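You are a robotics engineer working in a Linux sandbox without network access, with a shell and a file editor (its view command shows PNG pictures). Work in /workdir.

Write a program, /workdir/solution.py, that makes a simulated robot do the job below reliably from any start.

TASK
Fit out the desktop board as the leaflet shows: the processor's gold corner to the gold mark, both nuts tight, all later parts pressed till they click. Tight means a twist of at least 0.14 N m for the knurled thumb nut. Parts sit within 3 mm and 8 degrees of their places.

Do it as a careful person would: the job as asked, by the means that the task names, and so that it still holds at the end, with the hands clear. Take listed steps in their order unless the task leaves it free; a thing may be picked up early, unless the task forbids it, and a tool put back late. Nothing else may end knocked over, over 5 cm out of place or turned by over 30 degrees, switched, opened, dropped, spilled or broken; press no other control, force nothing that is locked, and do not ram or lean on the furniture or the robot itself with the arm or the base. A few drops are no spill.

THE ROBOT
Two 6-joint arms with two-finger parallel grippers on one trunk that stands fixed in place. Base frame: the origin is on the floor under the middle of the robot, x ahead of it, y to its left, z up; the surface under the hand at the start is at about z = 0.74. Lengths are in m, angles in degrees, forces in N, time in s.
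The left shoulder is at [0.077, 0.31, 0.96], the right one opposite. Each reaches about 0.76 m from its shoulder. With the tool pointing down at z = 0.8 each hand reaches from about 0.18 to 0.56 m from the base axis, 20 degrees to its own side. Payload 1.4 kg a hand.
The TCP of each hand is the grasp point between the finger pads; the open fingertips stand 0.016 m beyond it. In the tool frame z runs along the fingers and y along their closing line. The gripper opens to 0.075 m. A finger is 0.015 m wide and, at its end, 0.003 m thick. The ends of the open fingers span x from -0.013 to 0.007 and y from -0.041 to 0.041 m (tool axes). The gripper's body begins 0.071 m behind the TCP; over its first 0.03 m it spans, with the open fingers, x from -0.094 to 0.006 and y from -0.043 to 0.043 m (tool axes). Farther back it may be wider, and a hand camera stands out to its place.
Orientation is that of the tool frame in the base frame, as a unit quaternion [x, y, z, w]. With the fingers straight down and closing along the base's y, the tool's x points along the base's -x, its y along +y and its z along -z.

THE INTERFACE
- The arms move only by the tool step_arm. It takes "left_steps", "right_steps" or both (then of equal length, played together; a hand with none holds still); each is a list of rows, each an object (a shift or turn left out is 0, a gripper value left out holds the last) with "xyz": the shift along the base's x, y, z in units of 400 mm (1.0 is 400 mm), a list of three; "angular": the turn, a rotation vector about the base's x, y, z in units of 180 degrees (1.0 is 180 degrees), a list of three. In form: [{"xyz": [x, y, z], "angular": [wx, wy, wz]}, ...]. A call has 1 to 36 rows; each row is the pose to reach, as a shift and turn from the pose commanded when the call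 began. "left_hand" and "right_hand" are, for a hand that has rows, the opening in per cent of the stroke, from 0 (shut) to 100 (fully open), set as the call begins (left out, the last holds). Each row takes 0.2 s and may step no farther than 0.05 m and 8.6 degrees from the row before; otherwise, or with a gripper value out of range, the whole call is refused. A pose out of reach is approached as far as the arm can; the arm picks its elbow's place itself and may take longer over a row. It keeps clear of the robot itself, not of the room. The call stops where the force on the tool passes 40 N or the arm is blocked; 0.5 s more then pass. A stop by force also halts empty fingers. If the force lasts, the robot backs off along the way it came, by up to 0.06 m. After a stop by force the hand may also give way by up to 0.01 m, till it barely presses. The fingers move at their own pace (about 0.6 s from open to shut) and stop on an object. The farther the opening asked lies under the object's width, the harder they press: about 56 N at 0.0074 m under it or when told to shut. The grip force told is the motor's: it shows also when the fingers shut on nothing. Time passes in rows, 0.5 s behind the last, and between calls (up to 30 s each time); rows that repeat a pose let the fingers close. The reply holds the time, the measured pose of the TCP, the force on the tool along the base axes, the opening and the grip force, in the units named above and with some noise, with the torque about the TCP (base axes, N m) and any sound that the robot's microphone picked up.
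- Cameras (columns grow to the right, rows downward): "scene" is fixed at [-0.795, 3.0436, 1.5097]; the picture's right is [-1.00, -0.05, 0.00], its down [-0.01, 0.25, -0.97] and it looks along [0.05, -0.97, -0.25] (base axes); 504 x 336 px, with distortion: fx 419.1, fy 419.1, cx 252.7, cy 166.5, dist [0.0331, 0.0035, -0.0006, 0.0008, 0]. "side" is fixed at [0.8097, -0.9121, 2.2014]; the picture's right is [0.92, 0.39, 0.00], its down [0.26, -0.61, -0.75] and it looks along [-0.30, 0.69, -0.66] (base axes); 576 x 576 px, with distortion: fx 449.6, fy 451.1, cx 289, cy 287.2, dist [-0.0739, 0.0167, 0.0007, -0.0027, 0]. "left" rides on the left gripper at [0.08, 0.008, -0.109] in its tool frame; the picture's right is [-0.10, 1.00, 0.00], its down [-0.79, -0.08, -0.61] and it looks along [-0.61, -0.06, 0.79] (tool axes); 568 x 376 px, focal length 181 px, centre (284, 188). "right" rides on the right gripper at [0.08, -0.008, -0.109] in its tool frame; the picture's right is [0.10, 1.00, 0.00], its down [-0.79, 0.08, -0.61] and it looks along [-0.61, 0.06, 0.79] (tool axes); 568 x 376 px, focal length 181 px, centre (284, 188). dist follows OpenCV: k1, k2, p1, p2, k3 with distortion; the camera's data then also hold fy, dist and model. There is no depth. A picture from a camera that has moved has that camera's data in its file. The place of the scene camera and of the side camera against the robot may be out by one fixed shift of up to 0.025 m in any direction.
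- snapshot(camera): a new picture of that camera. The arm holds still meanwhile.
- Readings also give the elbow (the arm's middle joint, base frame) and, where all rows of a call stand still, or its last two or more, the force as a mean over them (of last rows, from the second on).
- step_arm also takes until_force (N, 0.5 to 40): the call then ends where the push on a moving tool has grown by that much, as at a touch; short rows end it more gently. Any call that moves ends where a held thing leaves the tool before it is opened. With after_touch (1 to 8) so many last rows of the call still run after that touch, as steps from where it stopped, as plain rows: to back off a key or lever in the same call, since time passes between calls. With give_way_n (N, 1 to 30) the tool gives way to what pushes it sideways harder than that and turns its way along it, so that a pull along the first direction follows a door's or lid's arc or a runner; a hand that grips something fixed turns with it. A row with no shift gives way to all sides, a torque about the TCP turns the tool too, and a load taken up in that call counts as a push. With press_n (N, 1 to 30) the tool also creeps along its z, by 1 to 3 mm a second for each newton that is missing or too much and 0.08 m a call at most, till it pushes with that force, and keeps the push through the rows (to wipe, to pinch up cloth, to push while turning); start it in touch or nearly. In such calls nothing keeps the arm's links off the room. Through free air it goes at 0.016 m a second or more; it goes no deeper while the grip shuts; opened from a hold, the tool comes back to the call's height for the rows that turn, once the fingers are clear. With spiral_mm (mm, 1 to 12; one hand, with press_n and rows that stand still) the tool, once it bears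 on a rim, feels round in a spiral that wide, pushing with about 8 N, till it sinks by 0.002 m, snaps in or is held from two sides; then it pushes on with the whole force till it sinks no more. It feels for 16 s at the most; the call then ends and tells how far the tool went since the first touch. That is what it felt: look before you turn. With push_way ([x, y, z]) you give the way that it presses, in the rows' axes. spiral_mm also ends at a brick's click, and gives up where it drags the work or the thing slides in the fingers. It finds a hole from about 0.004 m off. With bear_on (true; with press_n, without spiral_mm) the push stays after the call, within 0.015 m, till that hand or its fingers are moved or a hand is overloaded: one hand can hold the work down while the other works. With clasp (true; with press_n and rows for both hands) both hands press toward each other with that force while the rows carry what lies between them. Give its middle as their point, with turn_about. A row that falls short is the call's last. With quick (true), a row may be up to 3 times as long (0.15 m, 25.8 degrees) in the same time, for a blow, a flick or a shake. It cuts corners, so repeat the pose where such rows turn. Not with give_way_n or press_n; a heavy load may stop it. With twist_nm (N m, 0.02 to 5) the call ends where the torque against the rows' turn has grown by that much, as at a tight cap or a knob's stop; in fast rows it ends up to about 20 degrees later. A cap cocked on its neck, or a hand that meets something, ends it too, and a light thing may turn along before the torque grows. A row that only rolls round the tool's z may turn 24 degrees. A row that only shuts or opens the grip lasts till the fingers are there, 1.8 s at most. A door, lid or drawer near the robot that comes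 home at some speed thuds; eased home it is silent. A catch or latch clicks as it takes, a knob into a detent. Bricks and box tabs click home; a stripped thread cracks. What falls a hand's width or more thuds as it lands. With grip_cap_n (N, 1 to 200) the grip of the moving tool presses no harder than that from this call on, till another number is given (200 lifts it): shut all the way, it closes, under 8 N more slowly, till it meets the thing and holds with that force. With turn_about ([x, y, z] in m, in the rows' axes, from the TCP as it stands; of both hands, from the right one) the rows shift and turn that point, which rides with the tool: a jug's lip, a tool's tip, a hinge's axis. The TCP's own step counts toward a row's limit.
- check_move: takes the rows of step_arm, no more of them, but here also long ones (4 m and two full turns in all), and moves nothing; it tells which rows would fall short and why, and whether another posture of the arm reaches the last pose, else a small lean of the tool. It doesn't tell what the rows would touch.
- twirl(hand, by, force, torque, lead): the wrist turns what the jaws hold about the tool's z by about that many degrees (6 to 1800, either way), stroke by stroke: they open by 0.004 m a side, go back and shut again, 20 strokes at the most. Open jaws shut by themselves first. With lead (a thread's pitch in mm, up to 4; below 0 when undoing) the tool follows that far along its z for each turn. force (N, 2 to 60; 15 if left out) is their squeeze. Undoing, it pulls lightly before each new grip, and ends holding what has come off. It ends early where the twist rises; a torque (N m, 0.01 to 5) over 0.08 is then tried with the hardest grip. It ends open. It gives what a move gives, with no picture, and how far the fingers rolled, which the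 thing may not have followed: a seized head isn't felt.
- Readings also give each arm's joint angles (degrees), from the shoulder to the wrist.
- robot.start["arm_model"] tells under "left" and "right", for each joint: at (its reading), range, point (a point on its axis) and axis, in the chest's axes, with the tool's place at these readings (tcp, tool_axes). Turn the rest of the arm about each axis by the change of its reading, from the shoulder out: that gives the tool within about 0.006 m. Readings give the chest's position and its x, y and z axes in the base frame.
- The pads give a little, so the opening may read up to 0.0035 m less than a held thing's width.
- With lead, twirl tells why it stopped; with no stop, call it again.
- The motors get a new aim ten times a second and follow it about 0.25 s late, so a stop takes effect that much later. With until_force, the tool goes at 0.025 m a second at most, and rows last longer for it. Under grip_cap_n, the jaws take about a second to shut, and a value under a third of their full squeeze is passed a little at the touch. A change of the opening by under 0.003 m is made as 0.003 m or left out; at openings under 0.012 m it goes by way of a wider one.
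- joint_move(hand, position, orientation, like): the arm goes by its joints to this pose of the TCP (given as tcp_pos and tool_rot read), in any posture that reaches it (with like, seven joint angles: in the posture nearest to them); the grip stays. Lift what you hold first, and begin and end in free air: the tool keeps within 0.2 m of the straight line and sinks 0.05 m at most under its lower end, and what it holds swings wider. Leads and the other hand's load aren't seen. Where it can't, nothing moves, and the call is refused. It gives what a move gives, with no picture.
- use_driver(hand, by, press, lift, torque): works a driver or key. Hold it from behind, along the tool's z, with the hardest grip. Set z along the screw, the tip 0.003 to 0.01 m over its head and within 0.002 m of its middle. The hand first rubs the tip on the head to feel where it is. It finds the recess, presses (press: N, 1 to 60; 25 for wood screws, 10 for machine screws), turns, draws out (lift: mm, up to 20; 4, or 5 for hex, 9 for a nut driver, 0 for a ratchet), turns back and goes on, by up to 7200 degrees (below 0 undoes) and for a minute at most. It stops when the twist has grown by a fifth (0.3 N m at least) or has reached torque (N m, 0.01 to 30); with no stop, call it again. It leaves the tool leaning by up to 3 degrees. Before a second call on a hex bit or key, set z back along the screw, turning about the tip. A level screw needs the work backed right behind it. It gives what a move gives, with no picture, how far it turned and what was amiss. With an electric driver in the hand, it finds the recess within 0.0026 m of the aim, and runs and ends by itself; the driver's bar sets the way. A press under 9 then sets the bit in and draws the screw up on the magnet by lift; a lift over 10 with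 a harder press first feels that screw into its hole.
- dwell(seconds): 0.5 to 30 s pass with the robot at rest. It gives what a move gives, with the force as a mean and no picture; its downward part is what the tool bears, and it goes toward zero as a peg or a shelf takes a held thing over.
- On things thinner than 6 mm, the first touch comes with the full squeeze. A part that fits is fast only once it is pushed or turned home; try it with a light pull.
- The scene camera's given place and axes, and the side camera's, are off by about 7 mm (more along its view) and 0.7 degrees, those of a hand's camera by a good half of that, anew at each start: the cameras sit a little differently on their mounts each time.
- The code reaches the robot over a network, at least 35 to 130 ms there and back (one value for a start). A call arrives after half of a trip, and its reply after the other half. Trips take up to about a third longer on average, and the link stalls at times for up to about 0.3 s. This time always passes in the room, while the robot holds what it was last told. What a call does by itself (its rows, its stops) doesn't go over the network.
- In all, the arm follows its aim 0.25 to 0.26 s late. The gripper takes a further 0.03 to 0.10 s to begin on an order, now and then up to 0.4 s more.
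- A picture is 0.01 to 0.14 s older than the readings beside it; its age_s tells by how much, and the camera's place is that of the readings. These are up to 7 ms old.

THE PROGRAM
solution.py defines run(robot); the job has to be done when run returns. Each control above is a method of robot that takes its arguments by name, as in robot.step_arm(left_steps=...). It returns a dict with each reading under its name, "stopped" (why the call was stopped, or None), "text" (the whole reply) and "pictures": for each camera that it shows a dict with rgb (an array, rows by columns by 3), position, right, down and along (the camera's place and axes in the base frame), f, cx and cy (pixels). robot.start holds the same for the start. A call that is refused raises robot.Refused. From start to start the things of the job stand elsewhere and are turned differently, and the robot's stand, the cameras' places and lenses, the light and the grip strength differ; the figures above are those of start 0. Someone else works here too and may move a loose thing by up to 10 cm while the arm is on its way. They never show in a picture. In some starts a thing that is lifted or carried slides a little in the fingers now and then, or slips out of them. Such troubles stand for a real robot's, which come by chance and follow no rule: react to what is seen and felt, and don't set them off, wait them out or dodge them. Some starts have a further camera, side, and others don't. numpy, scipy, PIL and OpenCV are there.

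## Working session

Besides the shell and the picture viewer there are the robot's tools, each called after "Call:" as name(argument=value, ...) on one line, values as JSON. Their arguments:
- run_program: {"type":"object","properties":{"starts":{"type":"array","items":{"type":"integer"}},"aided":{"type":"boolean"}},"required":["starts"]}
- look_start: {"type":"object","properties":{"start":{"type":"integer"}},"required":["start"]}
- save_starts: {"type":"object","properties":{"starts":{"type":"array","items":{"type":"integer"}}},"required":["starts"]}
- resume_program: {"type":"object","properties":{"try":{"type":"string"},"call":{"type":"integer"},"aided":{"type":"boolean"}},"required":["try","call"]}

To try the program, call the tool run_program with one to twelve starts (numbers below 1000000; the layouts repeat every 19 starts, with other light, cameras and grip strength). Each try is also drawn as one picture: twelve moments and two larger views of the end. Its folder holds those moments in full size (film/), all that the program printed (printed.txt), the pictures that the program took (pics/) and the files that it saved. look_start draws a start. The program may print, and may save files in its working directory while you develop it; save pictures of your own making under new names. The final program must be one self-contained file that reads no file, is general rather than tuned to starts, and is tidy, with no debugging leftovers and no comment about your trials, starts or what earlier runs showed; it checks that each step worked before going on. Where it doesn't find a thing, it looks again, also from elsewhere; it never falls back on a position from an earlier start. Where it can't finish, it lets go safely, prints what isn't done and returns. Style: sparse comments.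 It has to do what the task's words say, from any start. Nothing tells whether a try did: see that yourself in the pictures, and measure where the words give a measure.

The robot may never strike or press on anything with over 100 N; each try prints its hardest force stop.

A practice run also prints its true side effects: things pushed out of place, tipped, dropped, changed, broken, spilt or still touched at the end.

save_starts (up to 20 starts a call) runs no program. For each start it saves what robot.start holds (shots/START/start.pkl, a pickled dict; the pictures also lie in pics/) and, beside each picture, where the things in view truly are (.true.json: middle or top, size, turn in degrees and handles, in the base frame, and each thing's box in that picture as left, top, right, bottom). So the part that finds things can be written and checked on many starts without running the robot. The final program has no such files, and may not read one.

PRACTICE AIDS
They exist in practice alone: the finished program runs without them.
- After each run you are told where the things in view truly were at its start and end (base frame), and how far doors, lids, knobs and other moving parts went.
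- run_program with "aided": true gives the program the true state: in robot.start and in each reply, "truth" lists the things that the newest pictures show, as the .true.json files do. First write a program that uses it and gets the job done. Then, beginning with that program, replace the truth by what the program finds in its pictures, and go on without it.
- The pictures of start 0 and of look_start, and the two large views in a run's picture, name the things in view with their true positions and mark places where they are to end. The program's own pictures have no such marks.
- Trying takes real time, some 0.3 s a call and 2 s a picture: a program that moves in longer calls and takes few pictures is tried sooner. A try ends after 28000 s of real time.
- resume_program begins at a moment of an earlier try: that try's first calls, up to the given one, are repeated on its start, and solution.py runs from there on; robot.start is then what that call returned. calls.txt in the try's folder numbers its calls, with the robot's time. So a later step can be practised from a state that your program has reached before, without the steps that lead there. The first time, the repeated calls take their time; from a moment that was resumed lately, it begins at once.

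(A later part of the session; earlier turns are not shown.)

Call:
run_program(starts=[209,210,211,212,213,214,215,216,217,218], aided=false)

```text
start 209: the program ran to its end; ended at 3519 s after 1309 calls; force stops 0; side effects: none; picture: runs/054_start209/film.png
truly, at the start (base frame, m): desktop processor middle [0.407, -0.19, 0.756], turned -89.0 degrees; socket frame middle [0.417, -0.317, 0.757], turned -89.0 degrees; finned cooler middle [0.392, -0.056, 0.757], turned -97.0 degrees; knurled thumb nut middle [0.735, -0.017, 0.752], turned -45.0 degrees; knurled thumb nut middle [0.62, -0.183, 0.752], turned -167.0 degrees; cooler fan middle [0.595, -0.271, 0.747], turned 56.0 degrees; red memory stick middle [0.435, 0.401, 0.763], turned -91.0 degrees; red memory stick middle [0.435, 0.355, 0.763], turned -91.0 degrees; stick drive middle [0.488, -0.204, 0.755], turned -89.0 degrees; drive heat sink middle [0.493, -0.314, 0.758], turned -89.0 degrees; long heat sink middle [0.702, -0.185, 0.747], turned 73.0 degrees; long heat sink middle [0.376, 0.062, 0.747], turned 50.0 degrees; square heat sink middle [0.712, 0.308, 0.747], turned 173.0 degrees; twin fan video card middle [0.647, 0.318, 0.781], turned -91.0 degrees; fast network card middle [0.44, 0.233, 0.75], turned -141.0 degrees; wireless module middle [0.422, 0.147, 0.747], turned 1.0 degrees
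truly, at the end (base frame, m): desktop processor middle [0.514, 0.01, 0.76], turned -90.0 degrees; socket frame middle [0.514, 0.01, 0.758], turned -90.0 degrees; finned cooler middle [0.513, 0.011, 0.781], turned -90.0 degrees; knurled thumb nut middle [0.514, -0.048, 0.784], turned -163.0 degrees; knurled thumb nut middle [0.514, 0.068, 0.784], turned 4.0 degrees; cooler fan middle [0.513, 0.011, 0.801], turned 90.0 degrees; red memory stick middle [0.52, 0.131, 0.773], turned -90.0 degrees; red memory stick middle [0.52, 0.111, 0.773], turned -90.0 degrees; stick drive middle [0.576, 0.005, 0.758], turned -90.0 degrees; drive heat sink middle [0.576, 0.005, 0.766], turned -90.0 degrees; long heat sink middle [0.453, -0.023, 0.768], turned 89.0 degrees; long heat sink middle [0.453, 0.043, 0.768], turned 90.0 degrees; square heat sink middle [0.624, 0.063, 0.763], turned -180.0 degrees; twin fan video card middle [0.662, -0.019, 0.791], turned -90.0 degrees; fast network card middle [0.609, -0.058, 0.783], turned -89.0 degrees; wireless module middle [0.62, 0.011, 0.772], turned -90.0 degrees
The board is fitted out.

start 210: the program ran to its end; ended at 4851 s after 1656 calls; force stops 0; side effects: none; picture: runs/054_start210/film.png
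truly, at the start (base frame, m): desktop processor middle [0.404, -0.282, 0.756], turned -93.0 degrees; socket frame middle [0.404, -0.409, 0.757], turned -93.0 degrees; finned cooler middle [0.572, -0.335, 0.757], turned -87.0 degrees; knurled thumb nut middle [0.698, -0.263, 0.752], turned -160.0 degrees; knurled thumb nut middle [0.363, -0.155, 0.752], turned -63.0 degrees; cooler fan middle [0.742, -0.361, 0.747], turned 123.0 degrees; red memory stick middle [0.428, 0.293, 0.763], turned -93.0 degrees; red memory stick middle [0.425, 0.248, 0.763], turned -93.0 degrees; stick drive middle [0.483, -0.302, 0.755], turned -93.0 degrees; drive heat sink middle [0.48, -0.412, 0.758], turned -93.0 degrees; long heat sink middle [0.585, -0.241, 0.747], turned 30.0 degrees; long heat sink middle [0.362, -0.002, 0.747], turned -30.0 degrees; square heat sink middle [0.573, 0.325, 0.75], turned 84.0 degrees; twin fan video card middle [0.635, 0.201, 0.781], turned -93.0 degrees; fast network card middle [0.443, 0.335, 0.747], turned -175.0 degrees; wireless module middle [0.353, -0.077, 0.744], turned -29.0 degrees
truly, at the end (base frame, m): desktop processor middle [0.514, -0.09, 0.76], turned -90.0 degrees; socket frame middle [0.514, -0.09, 0.758], turned -90.0 degrees; finned cooler middle [0.514, -0.09, 0.781], turned -90.0 degrees; knurled thumb nut middle [0.514, -0.148, 0.784], turned 47.0 degrees; knurled thumb nut middle [0.514, -0.032, 0.784], turned -16.0 degrees; cooler fan middle [0.514, -0.09, 0.801], turned -90.0 degrees; red memory stick middle [0.428, 0.293, 0.763], turned -93.0 degrees; red memory stick middle [0.425, 0.248, 0.763], turned -93.0 degrees; stick drive middle [0.483, -0.302, 0.755], turned -93.0 degrees; drive heat sink middle [0.48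, -0.412, 0.758], turned -93.0 degrees; long heat sink middle [0.361, 0.089, 0.752], turned 179.0 degrees; long heat sink middle [0.453, -0.123, 0.768], turned -90.0 degrees; square heat sink middle [0.624, -0.037, 0.763], turned -180.0 degrees; clock cell middle [0.572, 0.123, 0.755], turned -93.0 degrees; twin fan video card middle [0.635, 0.201, 0.781], turned -93.0 degrees; fast network card middle [0.443, 0.335, 0.747], turned -175.0 degrees
Trouble with the long heat sink: the long heat sink does not go into its place
Trouble with the long heat sink: the long heat sink does not go into its place
Trouble with the long heat sink: the long heat sink was not found
Trouble with the long heat sink: the long heat sink was not found
Trouble with the long heat sink: the long heat sink was not found
Trouble with the long heat sink: the long heat sink does not go into its place
Stopped: a step of the leaflet could not be finished
Not done: long heat sink, clock cell, stick drive, drive heat sink, memory stick, memory stick, security module, buzzer, start button, wireless module, network card, video card

start 211: the program ran to its end; ended at 3140 s after 1225 calls; force stops 1, the hardest at 40 N; side effects: none; picture: runs/054_start211/film.png
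truly, at the start (base frame, m): desktop processor middle [0.405, -0.244, 0.756], turned -87.0 degrees; socket frame middle [0.419, -0.37, 0.757], turned -87.0 degrees; finned cooler middle [0.639, -0.194, 0.757], turned 88.0 degrees; knurled thumb nut middle [0.603, -0.347, 0.752], turned 35.0 degrees; cooler fan middle [0.778, -0.393, 0.747], turned -141.0 degrees; red memory stick middle [0.397, 0.346, 0.763], turned -89.0 degrees; red memory stick middle [0.398, 0.3, 0.763], turned -89.0 degrees; stick drive middle [0.486, -0.256, 0.755], turned -87.0 degrees; drive heat sink middle [0.495, -0.365, 0.758], turned -87.0 degrees; long heat sink middle [0.637, -0.406, 0.747], turned 20.0 degrees; long heat sink middle [0.282, 0.268, 0.747], turned 92.0 degrees; square heat sink middle [0.609, 0.147, 0.75], turned -164.0 degrees; twin fan video card middle [0.611, 0.271, 0.781], turned -89.0 degrees; fast network card middle [0.47, 0.263, 0.753], turned -13.0 degrees; wireless module middle [0.321, 0.066, 0.744], turned -88.0 degrees; security module middle [0.317, 0.131, 0.744], turned 108.0 degrees
truly, at the end (base frame, m): desktop processor middle [0.464, -0.04, 0.76], turned -90.0 degrees; socket frame middle [0.464, -0.04, 0.758], turned -90.0 degrees; finned cooler middle [0.464, -0.04, 0.781], turned 90.0 degrees; knurled thumb nut middle [0.464, -0.098, 0.784], turned 52.0 degrees; cooler fan middle [0.464, -0.04, 0.801], turned -90.0 degrees; red memory stick middle [0.47, 0.081, 0.773], turned -90.0 degrees; red memory stick middle [0.47, 0.061, 0.773], turned -90.0 degrees; stick drive middle [0.526, -0.045, 0.758], turned -90.0 degrees; drive heat sink middle [0.526, -0.045, 0.766], turned -90.0 degrees; long heat sink middle [0.403, -0.007, 0.768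], turned 89.0 degrees; long heat sink middle [0.403, -0.073, 0.768], turned 90.0 degrees; square heat sink middle [0.574, 0.013, 0.763], turned -180.0 degrees; twin fan video card middle [0.612, -0.069, 0.791], turned -90.0 degrees; fast network card middle [0.559, -0.108, 0.783], turned -90.0 degrees; wireless module middle [0.57, -0.039, 0.772], turned -90.0 degrees; security module middle [0.616, 0.041, 0.768], turned -91.0 degrees
The board is fitted out.

start 212: the program ran to its end; ended at 3691 s after 1547 calls; force stops 8, the hardest at 50 N; side effects: none; picture: runs/054_start212/film.png
truly, at the start (base frame, m): desktop processor middle [0.337, -0.31, 0.756], turned -89.0 degrees; socket frame middle [0.346, -0.437, 0.757], turned -89.0 degrees; finned cooler middle [0.541, -0.313, 0.757], turned -93.0 degrees; knurled thumb nut middle [0.713, -0.474, 0.752], turned -158.0 degrees; knurled thumb nut middle [0.613, -0.233, 0.752], turned 138.0 degrees; cooler fan middle [0.683, -0.307, 0.747], turned -86.0 degrees; red memory stick middle [0.386, 0.301, 0.763], turned -91.0 degrees; red memory stick middle [0.385, 0.255, 0.763], turned -91.0 degrees; stick drive middle [0.417, -0.325, 0.755], turned -89.0 degrees; drive heat sink middle [0.422, -0.435, 0.758], turned -89.0 degrees; long heat sink middle [0.519, -0.443, 0.747], turned 168.0 degrees; long heat sink middle [0.336, -0.034, 0.747], turned 72.0 degrees; square heat sink middle [0.651, 0.3, 0.747], turned 95.0 degrees; twin fan video card middle [0.597, 0.219, 0.781], turned -91.0 degrees; fast network card middle [0.326, 0.056, 0.745], turned -162.0 degrees; wireless module middle [0.462, 0.12, 0.749], turned -34.0 degrees
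truly, at the end (base frame, m): desktop processor middle [0.464, -0.09, 0.76], turned -90.0 degrees; socket frame middle [0.464, -0.09, 0.758], turned -90.0 degrees; finned cooler middle [0.464, -0.09, 0.781], turned 90.0 degrees; knurled thumb nut middle [0.464, -0.148, 0.784], turned 125.0 degrees; cooler fan middle [0.464, -0.09, 0.802], turned 0.0 degrees; red memory stick middle [0.47, 0.031, 0.773], turned -90.0 degrees; red memory stick middle [0.47, 0.011, 0.773], turned -90.0 degrees; stick drive middle [0.526, -0.095, 0.758], turned -90.0 degrees; drive heat sink middle [0.526, -0.095, 0.766], turned -90.0 degrees; long heat sink middle [0.403, -0.057, 0.768], turned 90.0 degrees; long heat sink middle [0.403, -0.123, 0.768], turned 91.0 degrees; square heat sink middle [0.574, -0.037, 0.763], turned -180.0 degrees; twin fan video card middle [0.612, -0.119, 0.791], turned -90.0 degrees; fast network card middle [0.559, -0.158, 0.783], turned -89.0 degrees; wireless module middle [0.57, -0.089, 0.772], turned -91.0 degrees; security module middle [0.616, -0.009, 0.768], turned -90.0 degrees
The board is fitted out.

start 213: the program ran to its end; ended at 2785 s after 1128 calls; force stops 0; side effects: none; picture: runs/054_start213/film.png
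truly, at the start (base frame, m): desktop processor middle [0.328, -0.268, 0.756], turned -90.0 degrees; socket frame middle [0.334, -0.395, 0.757], turned -90.0 degrees; finned cooler middle [0.518, -0.298, 0.757], turned -89.0 degrees; knurled thumb nut middle [0.361, -0.086, 0.752], turned 55.0 degrees; knurled thumb nut middle [0.429, -0.184, 0.752], turned -23.0 degrees; cooler fan middle [0.607, -0.364, 0.747], turned 58.0 degrees; red memory stick middle [0.388, 0.341, 0.763], turned -90.0 degrees; red memory stick middle [0.388, 0.295, 0.763], turned -90.0 degrees; stick drive middle [0.408, -0.284, 0.755], turned -90.0 degrees; drive heat sink middle [0.41, -0.394, 0.758], turned -90.0 degrees; long heat sink middle [0.634, -0.233, 0.747], turned 174.0 degrees; long heat sink middle [0.29, 0.264, 0.75], turned -82.0 degrees; square heat sink middle [0.497, 0.352, 0.752], turned -13.0 degrees; twin fan video card middle [0.6, 0.262, 0.781], turned -90.0 degrees; fast network card middle [0.321, 0.142, 0.745], turned -165.0 degrees; wireless module middle [0.339, 0.033, 0.744], turned 135.0 degrees
truly, at the end (base frame, m): socket frame middle [0.464, -0.04, 0.758], turned -90.0 degrees; finned cooler middle [0.463, -0.039, 0.781], turned -90.0 degrees; knurled thumb nut middle [0.464, -0.098, 0.784], turned 127.0 degrees; cooler fan middle [0.463, -0.039, 0.801], turned -180.0 degrees; red memory stick middle [0.47, 0.081, 0.773], turned -90.0 degrees; red memory stick middle [0.47, 0.061, 0.773], turned -90.0 degrees; drive heat sink middle [0.526, -0.045, 0.766], turned -90.0 degrees; long heat sink middle [0.403, -0.073, 0.768], turned -90.0 degrees; long heat sink middle [0.403, -0.007, 0.768], turned -90.0 degrees; square heat sink middle [0.574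, 0.013, 0.763], turned 0.0 degrees; twin fan video card middle [0.613, -0.068, 0.791], turned -90.0 degrees; fast network card middle [0.559, -0.108, 0.783], turned -89.0 degrees; wireless module middle [0.57, -0.039, 0.772], turned -89.0 degrees; security module middle [0.616, 0.041, 0.768], turned 90.0 degrees; start key module middle [0.574, 0.073, 0.767], turned 90.0 degrees; board buzzer middle [0.616, 0.077, 0.763], turned 128.0 degrees
Trouble with the long heat sink: the long heat sink could not be picked up
The board is fitted out.

start 214: the program ran to its end; ended at 2777 s after 1135 calls; force stops 0; side effects: none; picture: runs/054_start214/film.png
truly, at the start (base frame, m): desktop processor middle [0.42, -0.32, 0.756], turned -103.0 degrees; socket frame middle [0.398, -0.445, 0.757], turned -103.0 degrees; finned cooler middle [0.59, -0.433, 0.757], turned 91.0 degrees; knurled thumb nut middle [0.641, -0.228, 0.752], turned 175.0 degrees; knurled thumb nut middle [0.509, -0.238, 0.752], turned -97.0 degrees; cooler fan middle [0.656, -0.292, 0.747], turned 92.0 degrees; red memory stick middle [0.438, 0.294, 0.763], turned -95.0 degrees; red memory stick middle [0.434, 0.248, 0.763], turned -95.0 degrees; stick drive middle [0.495, -0.353, 0.755], turned -103.0 degrees; drive heat sink middle [0.472, -0.461, 0.758], turned -103.0 degrees; long heat sink middle [0.73, -0.439, 0.747], turned -24.0 degrees; long heat sink middle [0.349, 0.17, 0.752], turned 102.0 degrees; square heat sink middle [0.602, 0.283, 0.752], turned -18.0 degrees; twin fan video card middle [0.643, 0.197, 0.781], turned -95.0 degrees; fast network card middle [0.365, -0.031, 0.745], turned 127.0 degrees; wireless module middle [0.529, 0.22, 0.749],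 turned 138.0 degrees
truly, at the end (base frame, m): desktop processor middle [0.514, -0.09, 0.76], turned -90.0 degrees; socket frame middle [0.514, -0.09, 0.758], turned -90.0 degrees; finned cooler middle [0.514, -0.089, 0.781], turned 89.0 degrees; knurled thumb nut middle [0.514, -0.148, 0.784], turned -115.0 degrees; cooler fan middle [0.514, -0.089, 0.801], turned 180.0 degrees; red memory stick middle [0.52, 0.031, 0.773], turned -90.0 degrees; red memory stick middle [0.52, 0.011, 0.773], turned -90.0 degrees; stick drive middle [0.576, -0.095, 0.758], turned -90.0 degrees; drive heat sink middle [0.576, -0.095, 0.766], turned 90.0 degrees; long heat sink middle [0.453, -0.057, 0.768], turned 90.0 degrees; long heat sink middle [0.453, -0.123, 0.768], turned 90.0 degrees; square heat sink middle [0.624, -0.037, 0.763], turned 0.0 degrees; twin fan video card middle [0.663, -0.119, 0.791], turned -90.0 degrees; fast network card middle [0.609, -0.158, 0.783], turned -89.0 degrees; wireless module middle [0.62, -0.089, 0.772], turned -90.0 degrees; security module middle [0.666, -0.009, 0.768], turned -91.0 degrees
The board is fitted out.

start 215: the program ran to its end; ended at 3370 s after 1423 calls; force stops 0; side effects: none; picture: runs/054_start215/film.png
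truly, at the start (base frame, m): desktop processor middle [0.345, -0.293, 0.756], turned -90.0 degrees; socket frame middle [0.352, -0.42, 0.757], turned -90.0 degrees; finned cooler middle [0.325, -0.126, 0.757], turned 84.0 degrees; knurled thumb nut middle [0.575, -0.282, 0.752], turned 156.0 degrees; knurled thumb nut middle [0.651, -0.232, 0.752], turned -140.0 degrees; cooler fan middle [0.518, -0.364, 0.747], turned 105.0 degrees; red memory stick middle [0.388, 0.291, 0.763], turned -90.0 degrees; red memory stick middle [0.388, 0.245, 0.763], turned -90.0 degrees; stick drive middle [0.425, -0.309, 0.755], turned -90.0 degrees; drive heat sink middle [0.428, -0.419, 0.758], turned -90.0 degrees; long heat sink middle [0.641, -0.305, 0.747], turned -134.0 degrees; long heat sink middle [0.289, 0.153, 0.75], turned 24.0 degrees; square heat sink middle [0.661, 0.24, 0.747], turned 16.0 degrees; twin fan video card middle [0.601, 0.211, 0.781], turned -90.0 degrees; fast network card middle [0.417, 0.15, 0.75], turned 174.0 degrees; wireless module middle [0.395, 0.097, 0.748], turned -164.0 degrees
truly, at the end (base frame, m): desktop processor middle [0.464, -0.09, 0.76], turned -90.0 degrees; socket frame middle [0.464, -0.09, 0.758], turned -90.0 degrees; finned cooler middle [0.463, -0.09, 0.781], turned 90.0 degrees; knurled thumb nut middle [0.464, -0.032, 0.784], turned 168.0 degrees; knurled thumb nut middle [0.464, -0.148, 0.784], turned 120.0 degrees; cooler fan middle [0.463, -0.09, 0.801], turned 90.0 degrees; red memory stick middle [0.47, 0.031, 0.773], turned -90.0 degrees; red memory stick middle [0.47, 0.011, 0.773], turned -90.0 degrees; stick drive middle [0.526, -0.095, 0.758], turned -90.0 degrees; drive heat sink middle [0.526, -0.095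, 0.766], turned -90.0 degrees; long heat sink middle [0.403, -0.123, 0.768], turned -90.0 degrees; long heat sink middle [0.403, -0.057, 0.768], turned 90.0 degrees; square heat sink middle [0.574, -0.037, 0.763], turned 90.0 degrees; twin fan video card middle [0.612, -0.119, 0.791], turned -90.0 degrees; fast network card middle [0.559, -0.158, 0.783], turned -90.0 degrees; wireless module middle [0.57, -0.089, 0.772], turned -89.0 degrees
The board is fitted out.

start 216: the program ran to its end; ended at 2930 s after 1242 calls; force stops 0; side effects: none; picture: runs/054_start216/film.png
truly, at the start (base frame, m): desktop processor middle [0.346, -0.358, 0.756], turned -92.0 degrees; socket frame middle [0.349, -0.485, 0.757], turned -92.0 degrees; finned cooler middle [0.516, -0.372, 0.757], turned -85.0 degrees; knurled thumb nut middle [0.292, -0.268, 0.752], turned 49.0 degrees; knurled thumb nut middle [0.558, -0.483, 0.752], turned -72.0 degrees; cooler fan middle [0.721, -0.412, 0.747], turned 39.0 degrees; red memory stick middle [0.383, 0.248, 0.763], turned -88.0 degrees; red memory stick middle [0.385, 0.202, 0.763], turned -88.0 degrees; stick drive middle [0.426, -0.377, 0.755], turned -92.0 degrees; drive heat sink middle [0.424, -0.487, 0.758], turned -92.0 degrees; long heat sink middle [0.591, -0.363, 0.747], turned 108.0 degrees; long heat sink middle [0.33, -0.019, 0.747], turned 40.0 degrees; square heat sink middle [0.518, 0.276, 0.752], turned 29.0 degrees; clock cell middle [0.543, 0.091, 0.755], turned -88.0 degrees; twin fan video card middle [0.598, 0.175, 0.781], turned -88.0 degrees; fast network card middle [0.448, 0.165, 0.75], turned 8.0 degrees
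truly, at the end (base frame, m): desktop processor middle [0.464, -0.14, 0.76], turned -90.0 degrees; socket frame middle [0.464, -0.14, 0.758], turned -90.0 degrees; finned cooler middle [0.464, -0.139, 0.781], turned -90.0 degrees; knurled thumb nut middle [0.464, -0.198, 0.784], turned 80.0 degrees; knurled thumb nut middle [0.464, -0.082, 0.784], turned -23.0 degrees; cooler fan middle [0.464, -0.139, 0.802], turned 0.0 degrees; red memory stick middle [0.47, -0.019, 0.773], turned -90.0 degrees; red memory stick middle [0.47, -0.039, 0.773], turned -90.0 degrees; stick drive middle [0.526, -0.145, 0.758], turned -90.0 degrees; drive heat sink middle [0.526, -0.145, 0.766], turned -90.0 degrees; long heat sink middle [0.403, -0.173, 0.768], turned 90.0 degrees; long heat sink middle [0.403, -0.107, 0.768], turned 91.0 degrees; square heat sink middle [0.574, -0.087, 0.763], turned 0.0 degrees; clock cell middle [0.53, -0.075, 0.765], turned -91.0 degrees; twin fan video card middle [0.613, -0.169, 0.791], turned -90.0 degrees; fast network card middle [0.559, -0.207, 0.783], turned -90.0 degrees
The board is fitted out.

start 217: the program ran to its end; ended at 2936 s after 1232 calls; force stops 2, the hardest at 52 N; side effects: none; picture: runs/054_start217/film.png
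truly, at the start (base frame, m): desktop processor middle [0.324, -0.253, 0.756], turned -84.0 degrees; socket frame middle [0.345, -0.379, 0.757], turned -84.0 degrees; finned cooler middle [0.536, -0.275, 0.757], turned -92.0 degrees; knurled thumb nut middle [0.686, -0.193, 0.752], turned 50.0 degrees; knurled thumb nut middle [0.69, -0.238, 0.752], turned -10.0 degrees; cooler fan middle [0.623, -0.277, 0.747], turned 28.0 degrees; red memory stick middle [0.388, 0.341, 0.763], turned -90.0 degrees; red memory stick middle [0.388, 0.295, 0.763], turned -90.0 degrees; stick drive middle [0.406, -0.26, 0.755], turned -84.0 degrees; drive heat sink middle [0.42, -0.37, 0.758], turned -84.0 degrees; long heat sink middle [0.566, -0.425, 0.747], turned 40.0 degrees; long heat sink middle [0.326, 0.063, 0.747], turned -1.0 degrees; square heat sink middle [0.556, 0.361, 0.752], turned 0.0 degrees; clock cell middle [0.542, 0.179, 0.755], turned -90.0 degrees; twin fan video card middle [0.6, 0.262, 0.781], turned -90.0 degrees; fast network card middle [0.4, 0.151, 0.748], turned 60.0 degrees
truly, at the end (base frame, m): desktop processor middle [0.464, -0.04, 0.76], turned -90.0 degrees; socket frame middle [0.464, -0.04, 0.758], turned -90.0 degrees; finned cooler middle [0.464, -0.039, 0.781], turned -90.0 degrees; knurled thumb nut middle [0.464, -0.098, 0.784], turned -146.0 degrees; cooler fan middle [0.464, -0.039, 0.802], turned 90.0 degrees; red memory stick middle [0.47, 0.081, 0.773], turned -90.0 degrees; red memory stick middle [0.47, 0.061, 0.773], turned -90.0 degrees; stick drive middle [0.526, -0.045, 0.758], turned -90.0 degrees; drive heat sink middle [0.526, -0.045, 0.766], turned -90.0 degrees; long heat sink middle [0.403, -0.073, 0.768], turned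 90.0 degrees; long heat sink middle [0.403, -0.007, 0.768], turned 90.0 degrees; square heat sink middle [0.574, 0.013, 0.763], turned 0.0 degrees; twin fan video card middle [0.613, -0.068, 0.791], turned -90.0 degrees; fast network card middle [0.559, -0.107, 0.783], turned -90.0 degrees; wireless module middle [0.57, -0.039, 0.772], turned -91.0 degrees; security module middle [0.616, 0.041, 0.768], turned 90.0 degrees
The board is fitted out.

start 218: the program ran to its end; ended at 4300 s after 1538 calls; force stops 3, the hardest at 45 N; side effects: none; picture: runs/054_start218/film.png
truly, at the start (base frame, m): desktop processor middle [0.345, -0.293, 0.756], turned -90.0 degrees; socket frame middle [0.352, -0.42, 0.757], turned -90.0 degrees; finned cooler middle [0.556, -0.312, 0.757], turned -99.0 degrees; knurled thumb nut middle [0.647, -0.42, 0.752], turned -10.0 degrees; knurled thumb nut middle [0.31, -0.12, 0.752], turned -12.0 degrees; cooler fan middle [0.787, -0.34, 0.747], turned 28.0 degrees; red memory stick middle [0.406, 0.287, 0.763], turned -90.0 degrees; red memory stick middle [0.406, 0.241, 0.763], turned -90.0 degrees; stick drive middle [0.425, -0.309, 0.755], turned -90.0 degrees; drive heat sink middle [0.428, -0.419, 0.758], turned -90.0 degrees; long heat sink middle [0.683, -0.311, 0.747], turned 107.0 degrees; long heat sink middle [0.631, 0.1, 0.751], turned 41.0 degrees; square heat sink middle [0.559, 0.171, 0.752], turned -173.0 degrees; twin fan video card middle [0.619, 0.21, 0.781], turned -90.0 degrees; fast network card middle [0.429, 0.11, 0.749], turned 124.0 degrees; wireless module middle [0.357, -0.021, 0.744], turned 34.0 degrees
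truly, at the end (base frame, m): desktop processor middle [0.464, -0.09, 0.76], turned -90.0 degrees; socket frame middle [0.464, -0.09, 0.758], turned -90.0 degrees; finned cooler middle [0.464, -0.09, 0.781], turned -90.0 degrees; knurled thumb nut middle [0.464, -0.148, 0.784], turned -95.0 degrees; knurled thumb nut middle [0.464, -0.032, 0.784], turned 89.0 degrees; cooler fan middle [0.464, -0.09, 0.801], turned 0.0 degrees; red memory stick middle [0.406, 0.287, 0.763], turned -90.0 degrees; red memory stick middle [0.407, 0.241, 0.763], turned -90.0 degrees; stick drive middle [0.425, -0.309, 0.755], turned -90.0 degrees; drive heat sink middle [0.428, -0.419, 0.758], turned -90.0 degrees; long heat sink middle [0.403, -0.057, 0.768], turned -90.0 degrees; long heat sink middle [0.4, -0.12, 0.771], turned 107.0 degrees; square heat sink middle [0.574, -0.037, 0.763], turned -180.0 degrees; clock cell middle [0.562, 0.127, 0.755], turned -90.0 degrees; twin fan video card middle [0.619, 0.209, 0.781], turned -90.0 degrees; fast network card middle [0.429, 0.11, 0.749], turned 124.0 degrees
Trouble with the long heat sink: the long heat sink does not go into its place
Trouble with the long heat sink: the long heat sink was not found
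Trouble with the long heat sink: the long heat sink could not be picked up
Trouble with the long heat sink: the long heat sink could not be picked up
Stopped: a step of the leaflet could not be finished
Not done: long heat sink, clock cell, stick drive, drive heat sink, memory stick, memory stick, security module, buzzer, start button, wireless module, network card, video card
```

```bash
cd /workdir; cmp solution.py dev/final_054.py && echo same; ls runs/054_start210 runs/054_start218; ls runs/054_start210/pics | wc -l; ls runs/054_start210/pics | head -5; ls runs/054_start210/film; head -5 runs/054_start210/calls.txt | cut -c1-250; for s in 209 210 211 212 213 214 215 216 217 218; do echo $s $(grep -ci thud runs/054_start$s/calls.txt) $(grep -ci "click" runs/054_start$s/calls.txt) $(grep -ci "left the\|slip" runs/054_start$s/calls.txt) $(stat -c %y runs/054_start$s/film.png); done
```

```text
same
runs/054_start210:
calls.txt
film
film.png
pics
printed.txt
solution.py

runs/054_start218:
calls.txt
film
film.png
pics
printed.txt
solution.py
1042
000_left.json
000_left.png
000_right.json
000_right.png
000_scene.json
00_0s.png
01_91s.png
02_241s.png
03_397s.png
04_760s.png
05_1164s.png
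06_1635s.png
07_2246s.png
08_3089s.png
09_3615s.png
10_4225s.png
11_4851s.png
1 2.6 s step_arm
2 5.6 s step_arm
3 5.7 s snapshot
4 11.4 s step_arm
5 11.5 s snapshot
209 0 0 0 1970-01-01 00:00:00.000000000 +0000
210 0 0 0 1970-01-01 00:00:00.000000000 +0000
211 0 0 0 1970-01-01 00:00:00.000000000 +0000
212 0 0 0 1970-01-01 00:00:00.000000000 +0000
213 0 0 0 1970-01-01 00:00:00.000000000 +0000
214 0 0 0 1970-01-01 00:00:00.000000000 +0000
215 0 0 0 1970-01-01 00:00:00.000000000 +0000
216 0 0 0 1970-01-01 00:00:00.000000000 +0000
217 0 0 0 1970-01-01 00:00:00.000000000 +0000
218 0 0 0 1970-01-01 00:00:00.000000000 +0000
```

View /workdir/runs/054_start210/film.png

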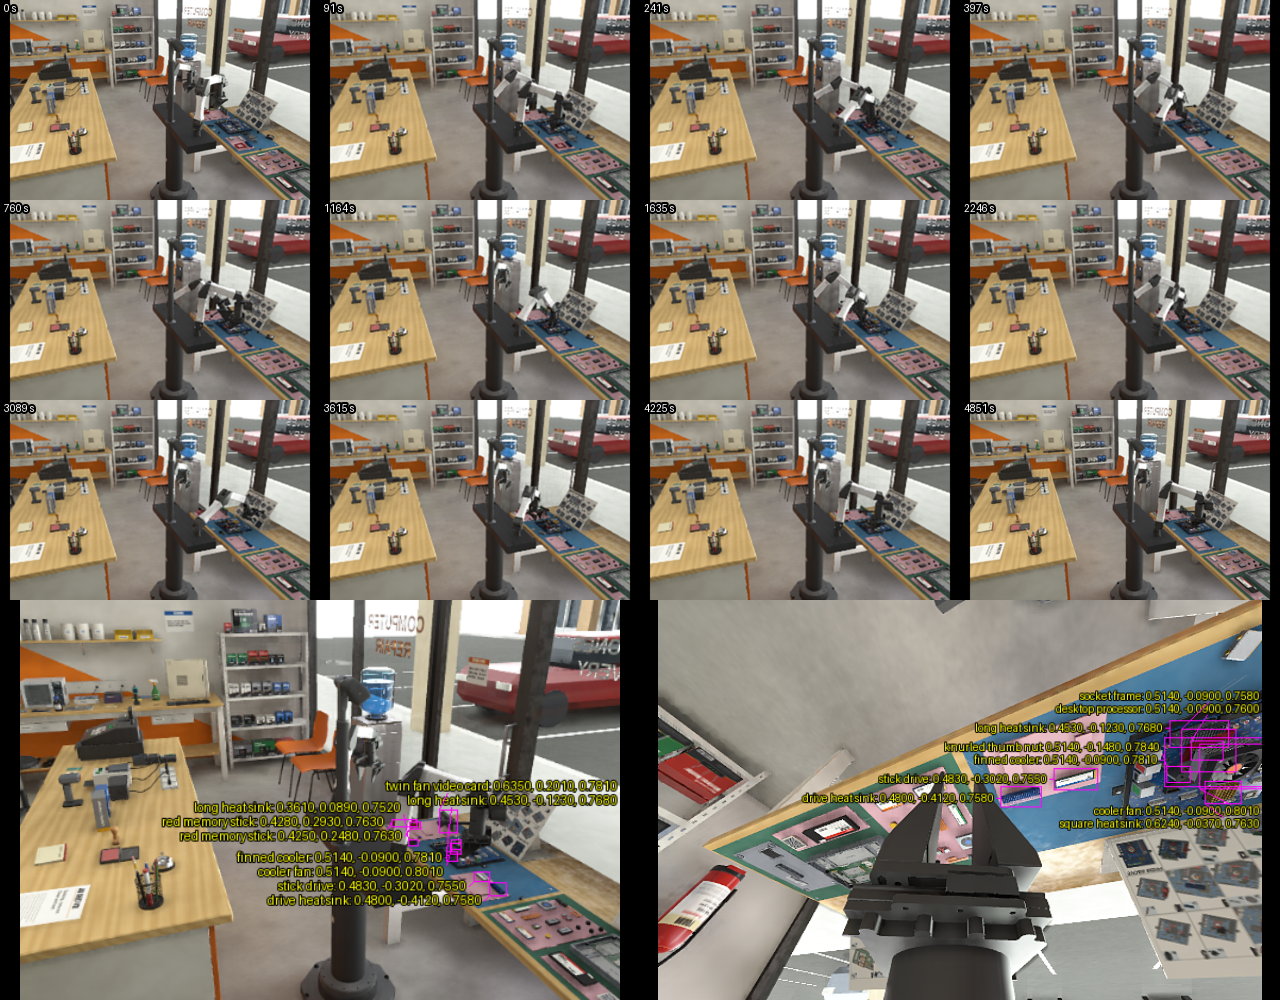

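View /workdir/runs/054_start218/film.png

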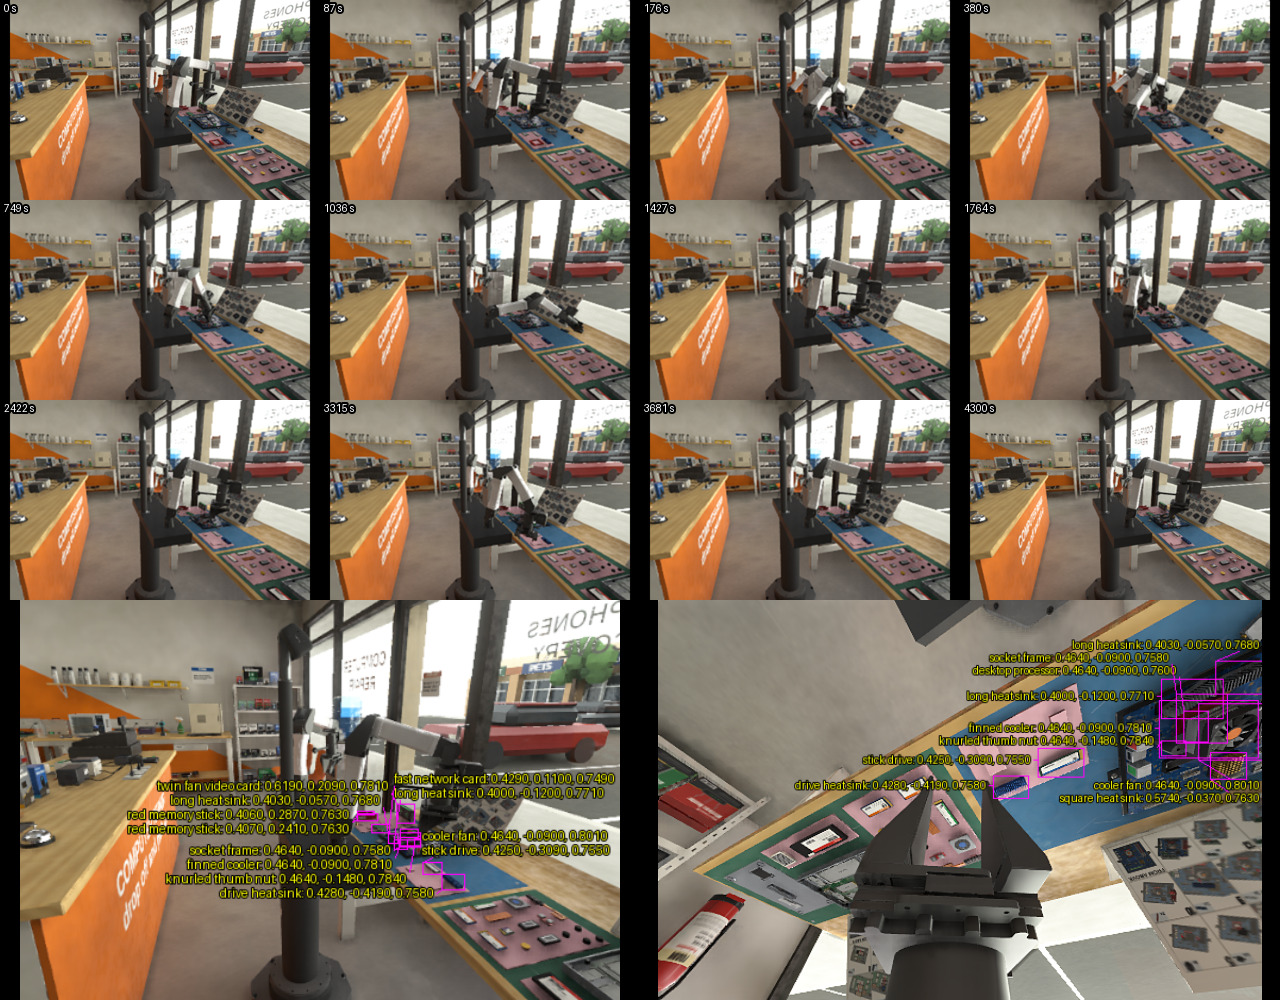

